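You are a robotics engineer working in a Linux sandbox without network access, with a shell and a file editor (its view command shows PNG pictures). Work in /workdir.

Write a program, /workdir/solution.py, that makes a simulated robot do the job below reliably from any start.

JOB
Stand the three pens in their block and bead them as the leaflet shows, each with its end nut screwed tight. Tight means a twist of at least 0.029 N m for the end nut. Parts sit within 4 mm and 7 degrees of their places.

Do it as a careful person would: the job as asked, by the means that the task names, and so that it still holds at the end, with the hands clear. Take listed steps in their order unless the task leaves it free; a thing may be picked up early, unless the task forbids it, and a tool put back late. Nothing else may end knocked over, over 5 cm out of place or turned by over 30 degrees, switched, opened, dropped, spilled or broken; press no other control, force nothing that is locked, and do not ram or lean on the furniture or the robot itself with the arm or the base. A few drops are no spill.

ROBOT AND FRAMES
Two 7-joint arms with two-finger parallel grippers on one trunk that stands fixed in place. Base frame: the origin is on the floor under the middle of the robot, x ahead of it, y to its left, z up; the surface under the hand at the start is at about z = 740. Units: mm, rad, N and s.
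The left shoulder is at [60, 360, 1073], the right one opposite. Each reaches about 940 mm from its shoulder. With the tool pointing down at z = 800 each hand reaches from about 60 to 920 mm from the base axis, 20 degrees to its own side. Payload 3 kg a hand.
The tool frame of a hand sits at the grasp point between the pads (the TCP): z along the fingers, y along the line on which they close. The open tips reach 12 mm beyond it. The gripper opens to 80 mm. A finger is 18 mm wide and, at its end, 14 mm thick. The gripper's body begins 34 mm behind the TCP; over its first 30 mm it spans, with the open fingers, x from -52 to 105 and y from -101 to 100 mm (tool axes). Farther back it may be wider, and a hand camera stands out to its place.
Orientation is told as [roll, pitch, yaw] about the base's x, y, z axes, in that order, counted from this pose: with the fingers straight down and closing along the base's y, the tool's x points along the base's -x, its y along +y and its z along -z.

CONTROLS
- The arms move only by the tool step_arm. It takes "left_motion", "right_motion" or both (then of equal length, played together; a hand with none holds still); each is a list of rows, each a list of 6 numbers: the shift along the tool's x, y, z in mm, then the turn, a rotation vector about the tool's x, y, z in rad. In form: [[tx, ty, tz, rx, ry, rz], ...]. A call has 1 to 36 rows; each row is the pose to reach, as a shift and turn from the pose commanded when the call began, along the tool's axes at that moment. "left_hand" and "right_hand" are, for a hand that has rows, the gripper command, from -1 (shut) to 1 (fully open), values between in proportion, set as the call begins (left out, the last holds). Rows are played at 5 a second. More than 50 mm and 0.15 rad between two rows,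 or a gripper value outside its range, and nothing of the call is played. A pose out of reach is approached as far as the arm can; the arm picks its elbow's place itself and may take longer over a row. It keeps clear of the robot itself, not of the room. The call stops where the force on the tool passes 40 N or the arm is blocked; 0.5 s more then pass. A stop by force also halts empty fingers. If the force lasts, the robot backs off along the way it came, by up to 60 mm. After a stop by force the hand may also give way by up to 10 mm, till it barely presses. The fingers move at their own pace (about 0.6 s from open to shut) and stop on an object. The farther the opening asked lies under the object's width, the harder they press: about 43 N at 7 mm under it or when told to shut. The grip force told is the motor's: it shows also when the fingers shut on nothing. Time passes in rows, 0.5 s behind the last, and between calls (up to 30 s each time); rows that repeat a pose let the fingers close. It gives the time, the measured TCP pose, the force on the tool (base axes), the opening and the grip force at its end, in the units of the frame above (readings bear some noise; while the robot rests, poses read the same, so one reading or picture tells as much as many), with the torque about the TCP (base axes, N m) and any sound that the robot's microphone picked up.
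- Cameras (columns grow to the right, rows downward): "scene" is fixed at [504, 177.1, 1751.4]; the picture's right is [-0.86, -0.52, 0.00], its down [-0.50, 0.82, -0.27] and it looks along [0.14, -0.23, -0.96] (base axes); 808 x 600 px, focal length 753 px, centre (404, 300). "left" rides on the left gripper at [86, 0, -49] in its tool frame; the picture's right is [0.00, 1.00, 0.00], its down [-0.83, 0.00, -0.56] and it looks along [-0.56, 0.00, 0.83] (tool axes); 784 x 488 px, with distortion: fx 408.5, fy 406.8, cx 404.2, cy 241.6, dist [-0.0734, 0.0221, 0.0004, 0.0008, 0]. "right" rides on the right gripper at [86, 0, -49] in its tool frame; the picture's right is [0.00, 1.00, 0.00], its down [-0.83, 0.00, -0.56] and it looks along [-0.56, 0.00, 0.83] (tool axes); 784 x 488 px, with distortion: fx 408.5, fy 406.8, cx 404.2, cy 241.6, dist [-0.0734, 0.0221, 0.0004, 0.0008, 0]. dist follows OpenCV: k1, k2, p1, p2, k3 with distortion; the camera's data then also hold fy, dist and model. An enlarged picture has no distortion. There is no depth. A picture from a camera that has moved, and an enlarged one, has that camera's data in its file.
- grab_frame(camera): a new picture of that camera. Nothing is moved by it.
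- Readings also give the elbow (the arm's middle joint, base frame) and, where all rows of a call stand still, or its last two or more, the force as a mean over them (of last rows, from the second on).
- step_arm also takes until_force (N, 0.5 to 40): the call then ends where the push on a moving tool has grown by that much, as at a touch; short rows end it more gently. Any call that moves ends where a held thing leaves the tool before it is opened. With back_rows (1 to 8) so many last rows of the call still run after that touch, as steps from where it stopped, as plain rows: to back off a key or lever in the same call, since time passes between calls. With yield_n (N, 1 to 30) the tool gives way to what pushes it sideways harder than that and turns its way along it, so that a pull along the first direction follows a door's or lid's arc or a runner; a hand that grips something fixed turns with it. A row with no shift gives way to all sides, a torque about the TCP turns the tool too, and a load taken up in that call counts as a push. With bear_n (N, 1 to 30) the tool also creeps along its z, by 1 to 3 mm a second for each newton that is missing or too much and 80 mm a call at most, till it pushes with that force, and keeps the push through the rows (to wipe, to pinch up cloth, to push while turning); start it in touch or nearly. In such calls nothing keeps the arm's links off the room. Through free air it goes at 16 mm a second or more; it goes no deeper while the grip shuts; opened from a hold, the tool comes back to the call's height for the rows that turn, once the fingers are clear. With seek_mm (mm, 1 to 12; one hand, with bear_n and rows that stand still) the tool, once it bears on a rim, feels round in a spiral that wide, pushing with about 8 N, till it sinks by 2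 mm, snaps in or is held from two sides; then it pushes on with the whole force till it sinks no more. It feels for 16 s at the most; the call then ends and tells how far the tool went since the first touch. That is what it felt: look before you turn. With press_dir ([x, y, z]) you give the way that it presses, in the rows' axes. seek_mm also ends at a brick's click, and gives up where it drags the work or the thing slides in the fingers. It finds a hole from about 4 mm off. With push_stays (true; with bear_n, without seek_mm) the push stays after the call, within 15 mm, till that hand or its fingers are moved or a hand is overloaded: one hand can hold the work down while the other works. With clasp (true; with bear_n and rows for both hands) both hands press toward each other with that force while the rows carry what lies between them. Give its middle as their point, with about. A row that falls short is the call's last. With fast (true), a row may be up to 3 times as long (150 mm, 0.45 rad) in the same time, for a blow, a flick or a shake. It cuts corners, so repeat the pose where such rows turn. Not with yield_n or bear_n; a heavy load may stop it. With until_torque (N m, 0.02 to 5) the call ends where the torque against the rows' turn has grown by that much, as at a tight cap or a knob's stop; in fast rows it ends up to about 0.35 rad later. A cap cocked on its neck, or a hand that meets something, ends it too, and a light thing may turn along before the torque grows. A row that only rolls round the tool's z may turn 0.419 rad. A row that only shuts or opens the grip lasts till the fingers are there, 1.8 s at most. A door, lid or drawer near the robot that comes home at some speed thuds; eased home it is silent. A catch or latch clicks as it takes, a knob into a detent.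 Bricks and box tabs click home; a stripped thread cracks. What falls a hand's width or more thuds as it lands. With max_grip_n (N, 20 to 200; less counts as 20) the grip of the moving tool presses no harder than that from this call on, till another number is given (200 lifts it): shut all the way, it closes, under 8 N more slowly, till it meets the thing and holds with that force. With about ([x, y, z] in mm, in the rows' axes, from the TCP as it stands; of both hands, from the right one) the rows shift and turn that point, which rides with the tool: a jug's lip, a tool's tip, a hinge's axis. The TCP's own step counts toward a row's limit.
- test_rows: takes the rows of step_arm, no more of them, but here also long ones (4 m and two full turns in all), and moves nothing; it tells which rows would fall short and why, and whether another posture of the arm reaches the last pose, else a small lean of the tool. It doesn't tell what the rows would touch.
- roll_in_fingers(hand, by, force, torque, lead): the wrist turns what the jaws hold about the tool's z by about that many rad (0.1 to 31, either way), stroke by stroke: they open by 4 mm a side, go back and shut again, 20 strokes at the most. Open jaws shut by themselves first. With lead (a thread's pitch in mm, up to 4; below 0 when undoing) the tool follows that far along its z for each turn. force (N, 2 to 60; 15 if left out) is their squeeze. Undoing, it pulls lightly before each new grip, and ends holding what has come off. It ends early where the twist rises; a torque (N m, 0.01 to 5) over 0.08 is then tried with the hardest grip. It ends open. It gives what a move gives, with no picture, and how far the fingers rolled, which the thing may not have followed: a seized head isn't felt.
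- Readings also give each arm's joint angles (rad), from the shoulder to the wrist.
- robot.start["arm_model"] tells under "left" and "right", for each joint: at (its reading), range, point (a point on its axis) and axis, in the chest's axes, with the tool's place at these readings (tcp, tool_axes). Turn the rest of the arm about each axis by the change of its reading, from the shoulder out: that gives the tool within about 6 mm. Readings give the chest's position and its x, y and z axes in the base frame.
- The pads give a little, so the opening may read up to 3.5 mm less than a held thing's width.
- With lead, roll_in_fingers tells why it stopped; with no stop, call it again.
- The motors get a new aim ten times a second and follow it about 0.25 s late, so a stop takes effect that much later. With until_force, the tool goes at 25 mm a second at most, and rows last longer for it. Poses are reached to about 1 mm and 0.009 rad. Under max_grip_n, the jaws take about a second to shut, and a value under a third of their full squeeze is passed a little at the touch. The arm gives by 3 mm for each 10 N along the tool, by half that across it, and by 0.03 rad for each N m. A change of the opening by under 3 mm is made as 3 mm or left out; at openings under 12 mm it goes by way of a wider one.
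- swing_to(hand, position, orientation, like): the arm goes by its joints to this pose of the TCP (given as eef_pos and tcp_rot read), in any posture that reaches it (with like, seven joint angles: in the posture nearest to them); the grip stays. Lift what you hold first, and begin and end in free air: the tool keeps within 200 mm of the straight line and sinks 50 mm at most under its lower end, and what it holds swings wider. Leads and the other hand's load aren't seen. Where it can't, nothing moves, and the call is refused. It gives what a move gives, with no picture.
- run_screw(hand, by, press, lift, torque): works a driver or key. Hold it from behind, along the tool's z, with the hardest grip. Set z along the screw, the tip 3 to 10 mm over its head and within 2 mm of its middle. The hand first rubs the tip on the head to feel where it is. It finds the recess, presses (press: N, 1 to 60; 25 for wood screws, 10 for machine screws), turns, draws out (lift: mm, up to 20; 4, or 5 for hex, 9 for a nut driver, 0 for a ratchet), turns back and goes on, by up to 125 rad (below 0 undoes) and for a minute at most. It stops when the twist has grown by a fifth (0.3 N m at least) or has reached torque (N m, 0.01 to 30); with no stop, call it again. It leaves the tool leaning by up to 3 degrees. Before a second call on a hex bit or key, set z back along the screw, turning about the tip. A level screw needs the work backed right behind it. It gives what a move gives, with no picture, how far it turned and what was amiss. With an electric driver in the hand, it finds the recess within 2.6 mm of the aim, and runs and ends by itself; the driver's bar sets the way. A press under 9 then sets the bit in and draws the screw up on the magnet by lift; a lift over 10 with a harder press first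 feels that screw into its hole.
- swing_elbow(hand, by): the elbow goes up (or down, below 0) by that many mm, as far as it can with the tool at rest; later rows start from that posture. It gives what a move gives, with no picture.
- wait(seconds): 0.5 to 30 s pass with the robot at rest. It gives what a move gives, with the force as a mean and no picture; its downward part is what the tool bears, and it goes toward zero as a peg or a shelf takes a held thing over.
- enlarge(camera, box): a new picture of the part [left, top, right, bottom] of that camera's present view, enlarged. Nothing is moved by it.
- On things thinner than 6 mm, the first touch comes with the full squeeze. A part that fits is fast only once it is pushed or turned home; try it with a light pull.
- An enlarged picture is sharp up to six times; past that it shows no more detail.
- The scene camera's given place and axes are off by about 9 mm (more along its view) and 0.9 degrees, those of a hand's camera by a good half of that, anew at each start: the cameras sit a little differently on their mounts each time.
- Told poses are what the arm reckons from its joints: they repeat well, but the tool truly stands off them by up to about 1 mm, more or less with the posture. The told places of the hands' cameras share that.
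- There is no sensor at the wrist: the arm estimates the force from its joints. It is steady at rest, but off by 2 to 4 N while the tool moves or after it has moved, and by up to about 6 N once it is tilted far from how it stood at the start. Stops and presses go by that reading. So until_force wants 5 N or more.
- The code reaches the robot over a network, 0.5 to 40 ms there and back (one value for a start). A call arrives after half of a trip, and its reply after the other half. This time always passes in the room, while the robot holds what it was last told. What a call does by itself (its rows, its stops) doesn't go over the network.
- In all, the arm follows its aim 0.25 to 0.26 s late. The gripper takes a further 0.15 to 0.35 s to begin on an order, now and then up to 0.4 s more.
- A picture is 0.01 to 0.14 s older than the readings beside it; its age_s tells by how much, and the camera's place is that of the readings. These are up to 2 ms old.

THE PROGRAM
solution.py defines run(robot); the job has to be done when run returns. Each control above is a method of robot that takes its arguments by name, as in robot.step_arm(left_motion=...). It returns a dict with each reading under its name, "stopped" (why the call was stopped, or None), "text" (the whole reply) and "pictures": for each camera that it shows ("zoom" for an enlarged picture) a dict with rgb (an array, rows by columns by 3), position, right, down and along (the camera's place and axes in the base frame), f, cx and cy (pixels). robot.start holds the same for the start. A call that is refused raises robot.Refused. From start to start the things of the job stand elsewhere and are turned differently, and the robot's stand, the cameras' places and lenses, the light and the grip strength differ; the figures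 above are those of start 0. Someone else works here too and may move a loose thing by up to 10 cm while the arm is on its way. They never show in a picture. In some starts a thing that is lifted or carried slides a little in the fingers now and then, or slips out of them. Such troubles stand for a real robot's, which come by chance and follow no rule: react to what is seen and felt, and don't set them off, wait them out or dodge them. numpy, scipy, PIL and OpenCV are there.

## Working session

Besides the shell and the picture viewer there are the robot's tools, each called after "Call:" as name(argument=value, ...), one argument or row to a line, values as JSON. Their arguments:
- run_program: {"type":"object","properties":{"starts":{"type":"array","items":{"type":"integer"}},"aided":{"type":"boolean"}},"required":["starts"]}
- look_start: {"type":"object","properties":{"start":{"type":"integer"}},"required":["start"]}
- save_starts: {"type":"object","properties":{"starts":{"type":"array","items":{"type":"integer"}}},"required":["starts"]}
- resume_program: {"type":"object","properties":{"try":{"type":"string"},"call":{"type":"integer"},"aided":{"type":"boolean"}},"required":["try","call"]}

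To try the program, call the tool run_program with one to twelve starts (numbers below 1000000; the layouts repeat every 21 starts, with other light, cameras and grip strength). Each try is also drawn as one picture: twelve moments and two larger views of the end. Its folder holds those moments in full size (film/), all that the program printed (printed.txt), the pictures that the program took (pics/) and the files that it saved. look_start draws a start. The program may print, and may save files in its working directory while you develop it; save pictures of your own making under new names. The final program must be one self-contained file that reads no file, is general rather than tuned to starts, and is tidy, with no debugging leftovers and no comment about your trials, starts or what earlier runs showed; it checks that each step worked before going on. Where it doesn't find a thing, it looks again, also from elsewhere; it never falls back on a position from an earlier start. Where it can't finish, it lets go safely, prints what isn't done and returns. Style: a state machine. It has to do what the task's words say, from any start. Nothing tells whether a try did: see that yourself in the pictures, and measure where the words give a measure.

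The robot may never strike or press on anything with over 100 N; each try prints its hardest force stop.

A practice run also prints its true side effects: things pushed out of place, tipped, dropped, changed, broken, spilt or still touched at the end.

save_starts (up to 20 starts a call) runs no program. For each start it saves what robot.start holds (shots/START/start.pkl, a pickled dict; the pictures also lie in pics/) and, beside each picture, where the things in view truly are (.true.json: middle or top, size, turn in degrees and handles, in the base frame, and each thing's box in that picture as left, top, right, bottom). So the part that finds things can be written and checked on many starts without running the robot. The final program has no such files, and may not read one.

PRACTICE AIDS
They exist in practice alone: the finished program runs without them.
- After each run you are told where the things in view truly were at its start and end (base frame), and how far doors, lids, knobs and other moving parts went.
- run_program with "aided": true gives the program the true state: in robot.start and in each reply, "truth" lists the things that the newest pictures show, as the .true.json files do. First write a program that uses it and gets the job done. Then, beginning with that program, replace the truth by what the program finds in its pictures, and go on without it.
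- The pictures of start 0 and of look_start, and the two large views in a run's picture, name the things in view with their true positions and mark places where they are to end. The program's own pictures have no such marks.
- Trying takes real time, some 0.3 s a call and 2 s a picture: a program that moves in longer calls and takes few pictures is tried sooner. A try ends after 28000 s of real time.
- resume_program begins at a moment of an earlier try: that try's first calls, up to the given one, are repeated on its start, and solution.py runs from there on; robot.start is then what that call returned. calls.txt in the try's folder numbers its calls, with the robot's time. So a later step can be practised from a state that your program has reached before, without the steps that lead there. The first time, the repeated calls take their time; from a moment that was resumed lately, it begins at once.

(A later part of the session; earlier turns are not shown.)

```bash
cd /workdir && cat src/g_job.py | head -380
```

```text
# ----------------------------------------------------------------------------------------- the state machine

SURVEYS = ((640, 0, 10), (730, 50, 25), (560, -40, 0), (680, -20, 18))     # x, sideways shift and tilt of the hand
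CALIBRATION = ((180, 0, 290, 110), (180, 0, 290, -110), (180, 25, 240, 0), (180, -20, 250, 0), (240, 0, 250, 60),
               (120, 0, 250, -60), (70, 10, 250, 50), (20, 30, 250, -50), (-70, 10, 250, 0))    # see calibrate
WOOD_TINT = np.array([1.0, 0.0, -1.0])
AGREEMENT = {"round": 0.6, "diamond": 0.6, "barrel": 0.55, "nut": 0.48, "pen": 0.45, "block": 0.55, "stacked": 0.37}
MOST_SETBACKS, MOST_MOVES, MOST_LEEWAY = 6, 6, 9
STROKE, STROKES, STROKE_START, PITCH, TWIST = 4.8, 7, -3.35, 0.35, 0.05


class Job:
    """Each state is a method that does one step, checks it and returns the next state."""

    def __init__(self, robot):
        self.robot = robot
        self.left, self.right = self.arms = Arm(robot, "left"), Arm(robot, "right")
        self.table = Table(*self.arms)
        self.overview = []                          # the pictures of the latest survey
        self.grasp, self.purpose = None, None       # what is being fetched, and the state that it is for
        self.setbacks, self.misses = 0, 0

    def run(self, state):
        while state:
            try:
                state = state()
            except (Setback, self.robot.Refused) as trouble:
                print(f"Setback in {state.__name__}: {trouble}")
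                self.setbacks += 1
                state = self.recover if self.setbacks <= MOST_SETBACKS else self.finish

    # ------------------------------------------------------------------------------------------ looking

    def use(self, arm):
        """Gets the other arm out of the way."""
        (self.right if arm is self.left else self.left).park()
        return arm

    def study(self, points, distance, margin, tilts=(0, 15, -12), azimuths=None):
        """Two close pictures of some points."""
        arm, p, R = self.table.vantage(np.atleast_2d(points).mean(axis=0), distance, tilts, azimuths)
        self.use(arm).travel(p - WIDE_BASE * R[:, 1], R)
        return arm.stereo(p, R, WIDE_BASE, points, margin)

    def fit_block(self, views):
        block = self.table.block
        turns = [turn(UP * angle) @ block.R for angle in sorted(np.arange(-0.1, 0.11, 0.025), key=abs)]
        p, R, agreement = locate(SHAPES["block"], views, block.p, turns, (12, 12, 0), [3, 3, 1, 0, 0, 0.05])
        if agreement < AGREEMENT["block"]:
            raise Setback("the block is not where it was")
        block.p, block.R = p, R

    def measure_block(self):
        """Finds the block's exact pose and, while it is empty, which side has the label."""
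        block, approach = self.table.block, self.table.approach()
        views = self.study(block.p + SHAPES["block"].corners @ block.R.T, 290, 20, (0, -12, 10), (approach + 180, approach))
        self.fit_block(views)
        if not any(pen.placed for pen in self.table.pens):
            facing = np.sign((views[0].eye - block.p) @ block.R[:, 1])
            side = block.p + cuboid(range(-40, 41, 4), (32 * facing,), range(16, 31, 2)) @ block.R.T
            labelled = np.mean([coloured(view.colours(side), "paper") for view in views]) > 0.25
            if labelled == (facing > 0):
                block.R = turn(UP * np.pi) @ block.R

    def identify_parts(self, spot, wanted, sightings):
        """Looks closely at a spot for one of some parts of a colour, and shares out all sightings among them anew."""
        try:
            views = self.study(spot, 270, 26)
        except OutOfSight:
            return
        sightings.append({})
        for kind in {part.kind for part in wanted}:
            p, R, agreement = recognise(kind, views, spot)
            hovers = (SHAPES[kind].solids[0] @ R[2]).min() + p[2] - self.table.floor_under(p) > 9
            if agreement > AGREEMENT[kind] and has_colour(views, p, wanted[0].colour) and not hovers:
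                sightings[-1][kind] = (self.find_hole(views, p, R) if kind == "round" else (p, R)) + (agreement,)
        nothing = (None, np.eye(3), 0.0)
        choices = [[sighting.get(part.kind, nothing) for part, sighting in zip(wanted, order)]
                   for order in itertools.permutations(sightings + [{}] * len(wanted), len(wanted))]
        for part, pose in zip(wanted, max(choices, key=lambda poses: sum(pose[2] for pose in poses))):
            part.p, part.R = pose[:2]

    def find_hole(self, views, p, R):
        """The pose of a round bead, which is looked at from other sides till its hole is in plain view."""
        for turned in (0, 90, 45):
            if max(abs(unit(view.eye - p) @ R[:, 2]) for view in views) > 0.55:
                break
            try:
                sides = azimuth_of(R[:, 2]) + turned + np.r_[0, 30, -30, 180, 150, -150]
                views = self.study(p, 230, 22, azimuths=list(sides))
            except OutOfSight:
                continue
            p, R, _ = recognise("round", views, p)
        return p, R

    def identify_pen(self, pen, centre, azimuth):
        """Looks closely at a lying pen whose barrel is about at a place, either way round."""
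        try:
            views = self.study(centre + np.outer((-105, 105), heading(azimuth)), 290, 15)
        except OutOfSight:
            return
        found = []
        for way in (azimuth, azimuth + 180):
            turns = [pointing(heading(way + off)) for off in (0, -2, 2, -4, 4, -6, 6)]
            found.append(locate(SHAPES["pen"], views, centre - 50 * heading(way), turns, (13, 13, 8), [3, 3, 4, 0.05, 0.05, 0.05]))
        p, R, agreement = max(found, key=lambda r: r[2])
        if agreement > AGREEMENT["pen"] and has_colour(views, p + 45 * R[:, 2], pen.colour):
            pen.p, pen.R = p, R

    def sight(self, pen, views, count, pieces):
        """Measures a standing pen by its topmost pieces and the hole that it leans in. Returns whether they show."""
        seat = self.table.seat(pen)
        p, R, agreement = locate(pen.shape(count, pieces), views, seat, LEANS, (7, 7, 2), [1, 1, 1, 0.015, 0.015, 0])
        if agreement > AGREEMENT["pen"]:
            top = p + PEN_LENGTH * R[:, 2]
            pen.R = pointing(unit(top - seat - HOLE_DEPTH * UP))
            pen.p = top - PEN_LENGTH * pen.axis
        return agreement > AGREEMENT["pen"]

    def shows_on(self, pen, layer, views):
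        """Whether a pen's bead or nut shows in its place."""
        part = pen.parts[layer]
        p, _, agreement = locate(SHAPES[part.kind], views, pen.point(SEATS[layer]), [pen.R], (4, 4, 3), [2, 2, 2, 0, 0, 0])
        return agreement > AGREEMENT["stacked"] and has_colour(views, p, part.colour)

    def review(self, pen):
        """Looks from the side whether a pen stands in its hole and which of its parts are on it."""
        seat, approach = self.table.seat(pen), self.table.approach()
        views = self.study(seat + np.outer((45, 165), UP), 210, 15, (-25, -12),
                           [approach + turned for turned in (180, 215, 145, 0, 35, -35)])
        believed = sum(part.placed for part in pen.parts)
        counts = sorted(range(5), key=lambda count: abs(count - believed - 0.1))
        pen.placed = has_colour(views, seat + 66 * UP, pen.colour) and any(self.sight(pen, views, n, 5) for n in counts)
        for layer, part in enumerate(pen.parts):
            part.placed = pen.placed and self.shows_on(pen, layer, views)
        pen.tight &= pen.parts[3].placed

    def in_hand(self, grasp):
        """How far the held thing seems to have slid in the tool frame, its axes there, and the agreement."""
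        arm, shape = grasp.arm, grasp.shape
        p, R = grasp.place + arm.R @ grasp.bias, arm.R @ grasp.axes
        views = [arm.look(p + shape.corners @ R.T, 8)]
        spread = [2, 2, 2.6] if grasp.thing.kind == "pen" else [0.3, 0.3, 2.6]
        q, Q, agreement = locate(shape, views, p, [R], (0, 0, 7), np.r_[spread, 0.15 * np.abs(arm.R[:, 1])])
        return (q - p + (Q - R) @ shape.middle) @ arm.R, arm.R.T @ Q, agreement

    def check_hold(self, grasp):
        """Makes sure that the thing is still in the fingers, and notes where it has slid to."""
        self.check_width(grasp.arm, grasp.thing)
        if grasp.thing.kind != "block":
            slid, axes, agreement = self.in_hand(grasp)
            if agreement < AGREEMENT[grasp.thing.kind] - 0.15:
                raise Setback(f"the {grasp.thing} does not sit well in the fingers")
            if norm(slid) > 1.0:
                grasp.offset = grasp.offset + slid
            if norm(axes[:, 2] - grasp.axes[:, 2]) > 0.04:
                grasp.offset, grasp.axes = grasp.offset + (grasp.axes - axes) @ grasp.shape.middle, axes

    def check_width(self, arm, thing):
        if not holds(arm, thing):
            raise Setback(f"the {thing} is not between the fingers")

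    # ------------------------------------------------------------------------------------------- moving

    def carry(self, grasp, p, R):
        """Takes a held thing to above a pose, as low as the way allows."""
        arm, balls = grasp.arm, self.table.obstacles(grasp.thing)
        heights = [] if attitude(arm.R)[1] > 60 else [min(max(arm.p[2], p[2]) + 45, SAFE_Z), SAFE_Z]
        for course in (course for z in heights for course in arm.courses(at_height(p, z), R)):
            if passable(arm, course, balls):
                for pose in course:
                    if norm(pose[0] - arm.p) + 100 * norm(turn_between(arm.R, pose[1])) > 5:
                        arm.go(*pose)
                return
        arm.travel(at_height(p, SAFE_Z), R)

    def lower(self, grasp, p, R):
        """Carries the held thing to a pose, lowers it till it touches and lets it go."""
        arm, thing = grasp.arm, grasp.thing
        self.carry(grasp, p, R)
        arm.go(p + 14 * UP, R)
        arm.move(p, R, until_force=7, pace=3)
        thing.p, thing.R = grasp.place, arm.R @ grasp.axes
        self.let_go(arm)

    def put_back(self, arm):
        """Returns what a hand still carries to the place that it was taken from."""
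        grasp = arm.load
        if grasp:
            arm.play(np.zeros((3, 6)))
            if holds(arm, grasp.thing):
                R = grasp.R if isinstance(grasp.thing, Part) else grasp.thing.R @ grasp.axes.T
                self.lower(grasp, grasp.thing.p - R @ grasp.offset, R)
            else:
                grasp.thing.p, arm.load = None, None

    def put_down(self, arm):
        """Lowers what a hand carries onto whatever lies under it."""
        if arm.load:
            arm.move(at_height(arm.p, TABLE + 12), until_force=7, pace=5)

    def let_go(self, arm):
        """Opens the fingers and takes them clear of what they held."""
        opening = arm.load.opening if arm.load else min(arm.width + 14, 80)
        arm.load = None
        arm.grip(opening)
        if attitude(arm.R)[1] > 60:
            arm.move(arm.p - STANDBY * heading(attitude(arm.R)[0]), pace=20)
        elif arm.p[2] < SAFE_Z:
            arm.move(at_height(arm.p, SAFE_Z + 5), rest=1)

    # ------------------------------------------------------------------------------------------- states

    def survey(self):
        """Pictures of the whole table; after a miss, from other places."""
        x, shift, tilt = SURVEYS[self.misses % len(SURVEYS)]
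        self.overview = []
        for arm in (self.right, self.left):
            self.use(arm).grip(80)
            views = []
            for y in (380, 220, 60):
                arm.travel(arm.aloft(np.array([x, arm.sign * (y + shift), 1060.0]), tool(180, tilt)), tool(180, tilt))
                views.append(arm.look())
            arm.gains = balance(views)
            self.overview += views
        return self.find_fixtures

    def find_fixtures(self):
        """Finds the table's top, the leaflet, the block, the board and the cradle."""
        table, level = self.table, Chart(self.overview, TABLE + 4)
        top = main_hull(level.share("table") > 0.5, 14)
        table.inside = depth_in(top)
        paper = depth_in(main_hull(top & (level.share("white") > 0.5), 14))
        slope = np.dstack([GRID, TABLE + np.minimum(3 * paper, 270), np.full_like(paper, 6)])
        table.leaflet = slope[::6, ::6][(paper[::6, ::6] > 0) & (paper[::6, ::6] < 110)]
        table.free = top & (depth_in(paper == 0) > 18)
        dark, light = Chart(self.overview, TABLE + 32).share("dark wood"), level.share("light wood")
        free = table.free.copy()
        for thing, share, size in ((table.block, dark, BLOCK_SIZE), (table.board, light, BOARD_SIZE),
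                                   (table.cradle, light, CRADLE_SIZE)):
            centre, azimuth, score = find_bar(share * free, *size[:2], 20)
            azimuth = azimuth_of(thing.R[:, 0]) + wrapped(2 * (azimuth - azimuth_of(thing.R[:, 0]))) / 2
            thing.p, thing.R = at_height(centre, TABLE) if score > 0.3 else None, turn(UP * np.radians(azimuth))
            free &= ~thing.covers(GRID, size + 20)
        if table.block.p is None or table.board.p is None:
            return self.miss("the block or the board")
        return self.find_pens if self.left.calibrated and self.right.calibrated else self.calibrate

    def calibrate(self):
        """Finds how each camera sits on its hand, from pictures all around the block or the board."""
        for arm, thing in ((self.left, self.table.block), (self.right, self.table.board)):
            shape, views = SHAPES[thing.kind], []
            centre = thing.p + shape.middle
            for turned, tilt, distance, shift in CALIBRATION * (not arm.calibrated):
                R = tool(azimuth_of(centre - arm.shoulder) + turned, tilt)
                p = arm.aim(centre, R, distance) + shift * R[:, 1]
                if fits(arm, p, R, 80, self.table.obstacles(), 20):
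                    self.use(arm).travel(p, R)
                    views.append(arm.look())
            if views:
                share = fit(shape, views, thing.p, thing.R, [10, 10, 1.5, 0, 0, 0.1], (16, 12, 8, 5, 3, 2, 1.4, 1, 1),
                            WOOD_TINT, calibrate=True)[2]
                arm.calibrated = share > 0.66
            if not arm.calibrated:
                arm.mount = np.zeros(7)
                raise Setback(f"the pictures of the {thing} do not agree")
        return self.find_fixtures

    def find_pens(self):
        """Measures the block and the board, and finds the pens."""
        table, chart = self.table, Chart(self.overview, TABLE + 14)
        board = table.board
        board.p, board.R, _ = fit(SHAPES["board"], self.overview, board.p, board.R, [5, 5, 0, 0, 0, 0.1], (8, 5, 3, 2), WOOD_TINT)
        self.measure_block()
        table.free &= (table.inside > 10) & ~table.block.covers(GRID, BLOCK_SIZE + 10)
        for pen in table.pens:
            if pen.moves:
                self.review(pen)
            if not pen.placed:
                centre, azimuth, score = find_bar(chart.share(pen.colour) * table.free, 62, 11, 12)
                pen.p = None
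                if score > 0.3:
                    self.identify_pen(pen, at_height(centre, TABLE + 14), azimuth)
                if pen.p is None:
                    return self.miss(f"the {pen}")
                table.free &= distance_to_line(GRID, pen.p[:2], pen.point(PEN_LENGTH)[:2]) > 12
        return self.find_parts

    def find_parts(self):
        """Finds the beads, then the nuts, and how each of them lies."""
        table, chart = self.table, Chart(self.overview, TABLE + 14)
        unplaced = [part for part in table.parts if not part.placed]
        odd = chart.seen - chart.share("table") - chart.share("wood")
        for colours in ({part.colour for part in unplaced} - {"steel"}, {"steel"}):
            tasks = []
            for colour in sorted(colours):
                parts = [part for part in unplaced if part.colour == colour]
                share, radius = (odd, 5) if colour == "steel" else (chart.share(colour), 8)
                spots = find_spots(share * table.free, radius, 0.2)
                for part in table.loose(parts):
                    others = [spot for spot in spots if norm(spot - part.p[:2]) > 10]
                    part.p, spots = part.p if len(others) < len(spots) else None, others
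                wanted, sightings = [part for part in parts if part.p is None], []
                tasks += [(max(rank + 1 - len(wanted), 0), -spot[1], spot, wanted, sightings)
                          for rank, spot in enumerate(spots)]
            for _, _, spot, wanted, sightings in sorted(tasks, key=lambda task: task[:2]):
                known = [part.p[:2] for part in table.loose(unplaced)]
                if any(part.p is None for part in wanted) and all(norm(spot - place) > 14 for place in known):
                    self.identify_parts(at_height(spot, TABLE + 13), wanted, sightings)
            for part in table.loose(unplaced):
                if part.colour in colours:
                    table.free &= norm(GRID - part.p[:2]) > 15
        missing = [f"the {part}" for part in unplaced if part.p is None]
        return self.miss(", ".join(missing)) if missing else self.choose

    def miss(self, what):
        print(f"Not found: {what}")
        self.misses += 1
        return self.survey if self.misses < 2 * len(SURVEYS) else self.finish

    def choose(self):
        """Picks the next step of the job."""
        table, block = self.table, self.table.block
        table.site = (block.p, block.R) if any(pen.placed for pen in table.pens) else table.choose_site()
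        awkward = [part for part in table.loose(table.parts) if not table.threading_grasp(part, table.site)]
        grasp = self.first_to_move(awkward)
        if grasp:
            return self.errand(grasp, self.set_down)
        if table.site[0] is not block.p:
            footprint = balls_of("block", *table.site)
            in_the_way = [part for part in table.loose(table.parts) if gap_on_table(part.balls(), footprint) < 5]
            return self.errand(self.first_to_move(in_the_way or [block]), self.set_down)
        for thing in table.loose(table.pens + table.parts):
            grasp = table.threading_grasp(thing) if isinstance(thing, Part) else next(table.grasps(thing), None)
            if grasp:
                return self.errand(grasp, self.thread if isinstance(thing, Part) else self.insert)
            grasp = self.first_to_move([part for part in table.loose(table.parts) if norm(part.p - thing.anchor) < 48])
            if grasp is None and thing.leeway < MOST_LEEWAY:
                thing.leeway += 3
                return self.choose
            return self.errand(grasp, self.set_down)
        return self.check_all if all(pen.tight for pen in table.pens) else self.hold_pen

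    def first_to_move(self, things):
        """A grasp for the first of some things that can be put in a better place, or None."""
        return next(filter(None, (self.table.moving_grasp(thing) for thing in things if thing.moves < MOST_MOVES)), None)

    def errand(self, grasp, purpose):
        if grasp is None:
            raise Setback("there is no way to take hold of the next thing")
        self.grasp, self.purpose = grasp, purpose
        return self.fetch

    def fetch(self):
        """Hovers over a thing, checks that it is still there, and grips it."""
        plan, arm, thing = self.grasp, self.grasp.arm, self.grasp.thing
        shape, big = SHAPES[thing.kind], thing.kind == "block"
        self.use(arm).grip(plan.opening)
        arm.travel(plan.p + (150 if big else HOVER) * UP, plan.R)
        p, thing.p = thing.p, None
        if in_sight(p + thing.R @ shape.middle, arm.p, arm.R, self.table.obstacles()):
            views = [arm.look(p + shape.corners @ thing.R.T, 8)]
            p, _, agreement = locate(shape, views, p, [thing.R], (4, 4, 0), [2, 2, 0.3, 0, 0, 0])
            if agreement < AGREEMENT[thing.kind] - 0.05:
                raise Setback(f"the {thing} is not where it was")
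        goal = p - plan.R @ plan.offset
        arm.go(goal + 28 * UP, plan.R, rest=1)
        hindered = arm.move(goal, plan.R, until_force=10) and arm.p[2] > goal[2] + 2.5
        if not hindered:
            arm.settle(goal)
            arm.grip(0, max_grip_n=25 if isinstance(thing, Part) else 200)
        if hindered or not holds(arm, thing):
            thing.fumbles += 1
            arm.shunned += [(plan.p, plan.R)] * isinstance(thing, Part)
            raise Setback(f"the fingers did not get hold of the {thing}")
        thing.p, thing.moves = p, thing.moves + 1
        self.grasp = arm.load = grasp = Grasp(arm, thing, arm.p, arm.R)
        grasp.offset[1] = 0
```

```bash
cd /workdir && sed -n 380,600p src/g_job.py; cat dev/z_dev.py
```

```text
        grasp.offset[1] = 0
        if not big:
            slid, _, agreement = self.in_hand(grasp)
            if agreement > AGREEMENT[thing.kind] and thing.kind == "pen":
                grasp.offset += slid
            elif agreement > AGREEMENT[thing.kind] and norm(slid) < 3:
                grasp.bias = slid
        arm.go(arm.p + 45 * UP, pace=15, rest=1)
        self.check_hold(grasp)
        return self.purpose

    def set_down(self):
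        """Sets the held bead, nut or block down in a better place and looks how it has come to lie."""
        grasp, thing = self.grasp, self.grasp.thing
        pose = self.table.setting_down(grasp)
        if pose is None:
            raise Setback(f"there is no room for the {thing}")
        self.lower(grasp, *pose)
        if thing.kind == "block":
            thing.p, thing.R = at_height(thing.p, TABLE), turn(UP * np.radians(azimuth_of(thing.R[:, 0])))
            self.measure_block()
        else:
            spot, thing.p = thing.p, None
            self.identify_parts(spot, [thing], [])
        return self.survey if thing.p is None else self.choose

    def insert(self):
        """Turns the held pen upright and stands it in its hole; where the tip meets the block, it tries beside."""
        grasp, arm, pen, table = self.grasp, self.grasp.arm, self.grasp.thing, self.table
        approach, back = table.approach(), -60 * heading(table.approach())
        p, R = grasp.pose(table.seat(pen) + (HOLE_DEPTH + 20) * UP + back, approach)
        arm.travel(p - NARROW_BASE * R[:, 1], R)
        self.fit_block(arm.stereo(p, R, NARROW_BASE, table.block.p + SHAPES["block"].corners @ table.block.R.T))
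        mouth = table.seat(pen) + HOLE_DEPTH * UP
        arm.go(*grasp.pose(mouth + 20 * UP + back, approach))
        for shift in (0, 0, 5, -5):
            self.check_hold(grasp)
            arm.go(*grasp.pose(mouth + 20 * UP, approach))
            p, R = grasp.pose(mouth + 4 * UP + shift * heading(approach), approach)
            arm.go(p, R)
            arm.settle(p)
            if arm.move(p - (4 + INSERT_DEPTH) * UP, R, until_force=7, pace=4) and grasp.place[2] < mouth[2] - 6:
                if arm.move(p - (4 + INSERT_DEPTH) * UP, R, until_force=6, pace=3):     # the barrel rests on the rim
                    arm.play(np.zeros((3, 6)), bear_n=9, seek_mm=2, press_dir=(-UP @ arm.R).tolist())
            if mouth[2] - grasp.place[2] > INSERT_DEPTH - 6:
                break
            arm.go(at_height(arm.p, p[2] + 16), pace=8, rest=1)
        else:
            raise Setback(f"the {pen} does not go into its hole")
        pen.p = None
        self.let_go(arm)
        views = arm.stereo(at_height(arm.p, mouth[2] + 66), arm.R, NARROW_BASE, None)
        self.fit_block(views)
        pen.placed = has_colour(views, table.seat(pen) + 63 * UP, pen.colour) and self.sight(pen, views, 0, 2)
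        if not pen.placed:
            raise Setback(f"the {pen} does not stand in its hole")
        print(f"The {pen} stands.")
        return self.choose

    def thread(self):
        """Takes the held bead or nut over its pen's rod, lowers it along the rod and lets it go."""
        grasp, arm, part = self.grasp, self.grasp.arm, self.grasp.thing
        pen, layer, half = part.pen, part.layer, HALF_HEIGHT[part.kind]
        for attempt in range(3):
            azimuth = self.table.threading_azimuth(grasp)
            if azimuth is None or abs(grasp.upright_tilt) > 45:
                return self.set_down
            p, R = grasp.viewing_pose(self.table.seat(pen), azimuth)
            self.carry(grasp, p - NARROW_BASE * R[:, 1], R)
            span = self.table.seat(pen) + np.outer((SEATS[layer] - 30, PEN_LENGTH), UP)
            if not self.sight(pen, arm.stereo(p, R, NARROW_BASE, span, 14), layer, 2):
                raise Setback(f"the rod of the {pen} is not where it was")
            self.check_hold(grasp)
            arm.go(*grasp.pose(pen.point(PEN_LENGTH + half + 14), azimuth))
            p, R = grasp.pose(pen.point(PEN_LENGTH + half + 3), azimuth)
            arm.go(p, R)
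            arm.settle(p)
            end, _ = grasp.pose(pen.point(part.release), azimuth)
            stopped = arm.move(end, R, until_force=7, pace=1.5 if part.kind == "nut" else 4)
            if not stopped or grasp.place[2] - pen.point(PEN_LENGTH)[2] < (7 if part.kind == "nut" else -5):
                break
            lowest = arm.p
            arm.go(lowest + 12 * UP, rest=1)
            if layer and not self.shows_on(pen, layer - 1, [arm.look(pen.point(SEATS[layer - 1]), 22)]):
                arm.go(lowest + UP, pace=3)         # the pen came along, so the part is on its rod after all
                break
            arm.go(p + 15 * UP)
        else:
            raise Setback(f"the {part} does not go onto the rod")
        part.p = None
        self.let_go(arm)
        part.placed = self.shows_on(pen, layer, [arm.look(pen.point(SEATS[layer]), 22)])
        if not part.placed:
            raise Setback(f"the {part} does not show on the {pen}")
        print(f"The {part} is on the {pen}.")
        return self.choose

    def hold_pen(self):
        """The left hand grips a pen's barrel from the side and sets it upright."""
        pen, left = self.table.next_to_tighten(), self.left
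        p, R = self.table.holding_pose(pen)
        standby = p - STANDBY * R[:, 2] + 25 * UP
        if attitude(left.R)[1] < 60:
            self.use(left).travel(standby - 30 * R[:, 1], R)
        left.grip(30)
        if not self.sight(pen, left.stereo(standby, R, 30, self.table.seat(pen) + np.outer((40, 160), UP)), 4, 5):
            raise Setback(f"the {pen} is not where it was")
        lean, pivot = pointing(pen.axis), pen.point(HOLE_DEPTH - 10)
        upright = pivot + p - self.table.seat(pen) - (HOLE_DEPTH - 10) * UP
        leaning = pivot + lean @ (upright - pivot)
        left.go(leaning - 40 * R[:, 2], lean @ R)
        left.go(leaning, lean @ R, pace=10)
        left.settle(leaning)
        left.grip(0, max_grip_n=25)
        self.check_width(left, pen)
        left.go(upright, R, pace=1, rest=1)
        return self.tighten

    def tighten(self):
        """The right hand runs the nut down in long strokes, then turns it till the twist is reached."""
        pen, right = self.table.next_to_tighten(), self.right
        nut = self.table.seat(pen) + SEATS[3] * UP
        R = tool(azimuth_of(nut - right.shoulder))
        p = nut + 46 * UP + 25 * R[:, 1]
        right.grip(22)
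        right.travel(p + NARROW_BASE * R[:, 1], R)
        nut, _, agreement = locate(SHAPES["nut"], right.stereo(p, R, -NARROW_BASE, nut, 20), nut, [np.eye(3)],
                                   (7, 7, 3), [2, 2, 1.5, 0, 0, 0])
        if agreement < AGREEMENT["nut"] - 0.05:
            raise Setback(f"the nut does not show on the {pen}")
        right.go(nut + 40 * UP, R)
        right.roll(STROKE_START - right.joints[6])
        level = tool(attitude(right.R)[0])
        right.go(nut + 6.5 * UP, level, pace=10)
        right.settle(nut + 6.5 * UP)
        for stroke in range(STROKES):
            right.grip(0, max_grip_n=20)
            self.check_width(right, pen.parts[3])
            if stroke == 0:
                right.play([[0, 0, 1, 0, 0, 0]])
            right.roll(STROKE)
            right.grip(22)
            right.roll(-STROKE if stroke < STROKES - 1 else -STROKE / 2)
        for _ in range(8):
            reply = right.read(self.robot.roll_in_fingers(hand="right", by=6.3, force=15, torque=TWIST, lead=PITCH))
            if "twist" in (reply["stopped"] or "") and reply["fingers rolled"] < 0.5:
                break
        else:
            raise Setback(f"the nut on the {pen} does not get tight")
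        pen.tight = True
        print(f"The nut on the {pen} is tight.")
        right.go(at_height(right.p, SWING_Z - 20))
        self.let_go(self.left)
        return self.choose

    def check_all(self):
        """Looks at each pen once more."""
        for pen in self.table.pens:
            self.review(pen)
        return self.finish if all(part.placed for part in self.table.parts) else self.survey

    def recover(self):
        """Frees the hands and has the table surveyed again."""
        for arm in (self.right, self.left):
            self.put_back(arm)
            self.let_go(arm)
            arm.park()
        return self.survey

    def finish(self):
        """Takes the hands clear and tells what is not done."""
        steps = (self.put_back, self.put_down, self.let_go, Arm.park)
        for arm, step in itertools.product((self.right, self.left), steps):
            try:
                step(arm)
            except (Setback, self.robot.Refused) as trouble:
                print(f"While leaving: {trouble}")
        undone = []
        for pen in self.table.pens:
            lacking = ", ".join(str(part) for part in pen.parts if not part.placed)
            if not pen.placed or lacking or not pen.tight:
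                fault = "does not stand" if not pen.placed else f"lacks its {lacking}" if lacking else "has a loose nut"
                undone.append(f"the {pen} {fault}")
        print("Not done: " + "; ".join(undone) if undone else "The three pens are beaded and their nuts are tight.")


def run(robot):
    job = Job(robot)
    job.run(job.survey)


# ======================= development harness (not part of the final program)
import pickle as _pk, time as _time, traceback as _tb
np.set_printoptions(precision=1, suppress=True, linewidth=200)
_LOG = open('dev_log.txt', 'w'); _S = dict(t=0.0, n=0, truth={}, pics=[])
def _log(*a):
    print(f"[{_S['n']} {_S['t']:.0f}s]", *a, file=_LOG); _LOG.flush()
class _Robot:
    def __init__(s, r): s.r = r; s.start = r.start; s.Refused = r.Refused
    def __getattr__(s, k):
        f = getattr(s.r, k)
        def call(**kw):
            _S['n'] += 1
            try: r = f(**kw)
            except s.Refused as e: _log('  REFUSED', k, e, np.array(kw.get('position', 0))); raise
            _S['t'] = r.get('time', _S['t']); _S['text'] = r['text']
            for l in r['text'].split('\n'):
                if 'out of reach' in l or 'slid' in l or 'slip' in l: _log('  NOTE', l[:220])
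            if r.get('stopped'): _log('  STOP', k, str(r['stopped']).replace('the force on the tool changed by as much as was asked; the commanded pose now lies on the row', 'until_force')[:150].split("'s line")[0], np.array(r['left_eef_pos' if 'left_motion' in kw else 'right_eef_pos']))
            for l in r['text'].split('\n'):
                if 'sound' in l.lower() or 'heard' in l.lower(): _log('  SOUND', l[:150])
            if 'seek_mm' in kw: _log('  seek', [l for l in r['text'].split('\n') if not l.startswith(('left_', 'right_', 'chest', 'time'))], np.array(r['left_eef_pos']))
            if kw.get('max_grip_n'): _log('  grip', r[('left' if 'left_motion' in kw else 'right') + '_gripper_width']) if kw['max_grip_n'] > 20 else 0
            if k == 'roll_in_fingers': _log('  roll', r.get('fingers rolled'), r.get('strokes'), np.array(r['right_eef_pos']))
            if r.get('truth'): _S['truth'] = r['truth']
            return r
        return call
def _near(p):
    T = _S['truth']
    if not T: return ''
    t = min(T, key=lambda t: norm(np.subtract(t['centre'], p)))
    return f"| {t['name']} err {p - t['centre']} tilt {t['tilt']}"
_locate, _recognise, _fit, _look = locate, recognise, fit, Arm.look
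def locate(shape, views, p, *a):
    q, R, g = _locate(shape, views, p, *a); m = q + R @ shape.middle
    _log('  locate', len(views), m, 'moved', q - p, 'axis', (R[:, 2] * 100), 'agree %.2f' % g, _near(m)); return q, R, g
def recognise(kind, views, p):
    q, R, g = _recognise(kind, views, p)
    _log('  recognise', kind, q, 'moved', q - p, 'axis', R[:, 2] * 100, 'agree %.2f' % g, _near(q)); return q, R, g
def fit(shape, views, p, R, *a, **k):
    q, Q, g = _fit(shape, views, p, R, *a, **k)
    if shape in (SHAPES['block'], SHAPES['board']): _log('  fit', len(views), q, 'moved', q - p, 'az %.1f share %.2f' % (azimuth_of(Q[:, 0]), g), views[0].arm.mount * [1, 1, 1, 1e3, 1e3, 1e3, 1e3] if k else '')
    return q, Q, g
def _look2(self, *a):
    v = _look(self, *a); _S['pics'].append(dict(n=_S['n'], side=self.side, p=v.p, R=v.R, told=v.told, f=v.told_f, centre=v.centre, opening=v.opening, mount=self.mount.copy(), gains=self.gains.copy())); return v
Arm.look = _look2
_move = Arm.move
def _move2(self, p, R=None, *a, **k):
    p0 = self.p; s = _move(self, p, R, *a, **k)
    if not s and norm(self.p - p) > 3: _log('  off', self.side, p, 'by', self.p - p, 'way', p - p0, k, 'q4 %.2f' % self.joints[3], [l for l in _S['text'].split('\n') if l.startswith(self.side + '_ft_force')])
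    return s
Arm.move = _move2
import os as _os, gzip as _gz
class _P(_pk.Pickler):
    def persistent_id(s, o):
        if isinstance(o, type) and globals().get(o.__name__) is o and o.__name__ in ('Job', 'Arm', 'Table', 'Thing', 'Part', 'Pen', 'Grasp'): return o.__name__
        if isinstance(o, _Robot): return 'robot'
        if isinstance(o, View): return 'view'
class _U(_pk.Unpickler):
    def persistent_load(s, k): return _S['robot'] if k == 'robot' else None if k == 'view' else globals()[k]
def _dump(job, name):
    _os.makedirs('states', exist_ok=True)
    st = job.robot.start; small = {k: st[k] for k in ('arm_model', 'chest position')}
    small['pictures'] = {k: dict(v, rgb=np.zeros(v['rgb'].shape[:2] + (0,))) for k, v in st['pictures'].items()}
    with _gz.open('states/%d_%s.pkl' % (_S['n'], name), 'wb', 1) as fh: _P(fh).dump((job, small))
def _wrap(name):
    f = getattr(Job, name)
    def g(self):
        if name not in ('find_fixtures', 'find_pens', 'find_parts', 'calibrate'): _dump(self, name)
        t0 = _time.process_time(); gr = self.grasp
        _log(name, f"{gr.thing} {gr.arm.side} {gr.p} {np.array(attitude(gr.R))} off {gr.offset}" if name in ('fetch', 'thread', 'insert', 'set_down') else '')
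        try: return f(self)
        except (Setback, self.robot.Refused) as e: _log('SETBACK', str(e)[:200]); raise
        finally:
            if _time.process_time() - t0 > 8: _log('  cpu %.0f' % (_time.process_time() - t0))
            _pk.dump(_S['pics'], open('pics.pkl', 'wb'))
            if name == 'find_parts':
                T = self.table
                _pk.dump(dict(things=[(t.p, t.R, t.placed) for t in [T.block, T.board, T.cradle] + T.pens + T.parts], inside=T.inside, leaflet=T.leaflet), open('table%d.pkl' % self.setbacks, 'wb'))
    g.__name__ = name; setattr(Job, name, g)
for _n in 'survey find_fixtures calibrate find_pens find_parts choose fetch set_down insert thread hold_pen tighten check_all recover finish'.split(): _wrap(_n)
def _resume(robot, path):
    _S['robot'] = rb = _Robot(robot); job, small = _U(_gz.open(path)).load()
    rb.start = dict(robot.start); rb.start.update(small); base = _os.path.basename(path)[:-4].split('_', 1)
    for a in job.arms: a.read(robot.start)
    _S['n'] = int(base[0]); job.setbacks = 0
    fresh = Job(rb)
    for t in [job.table.block] + job.table.pens + job.table.parts: vars(t).setdefault('fumbles', 0); vars(t).setdefault('leeway', 0)
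    for new, old in ((fresh, job), (fresh.table, job.table), (fresh.left, job.left), (fresh.right, job.right)):
        for k, v in vars(new).items():
            if not hasattr(old, k): setattr(old, k, v)
    return job, getattr(job, base[1])
def run(robot):
    try:
        if robot.start['time'] < 1: job = Job(_Robot(robot)); job.run(job.survey)
        else:
            job, state = _resume(robot, open('/workdir/dev/resume.txt').read().strip()); job.run(state)
    except Exception: _log(_tb.format_exc()); print(_tb.format_exc()[-600:])
```

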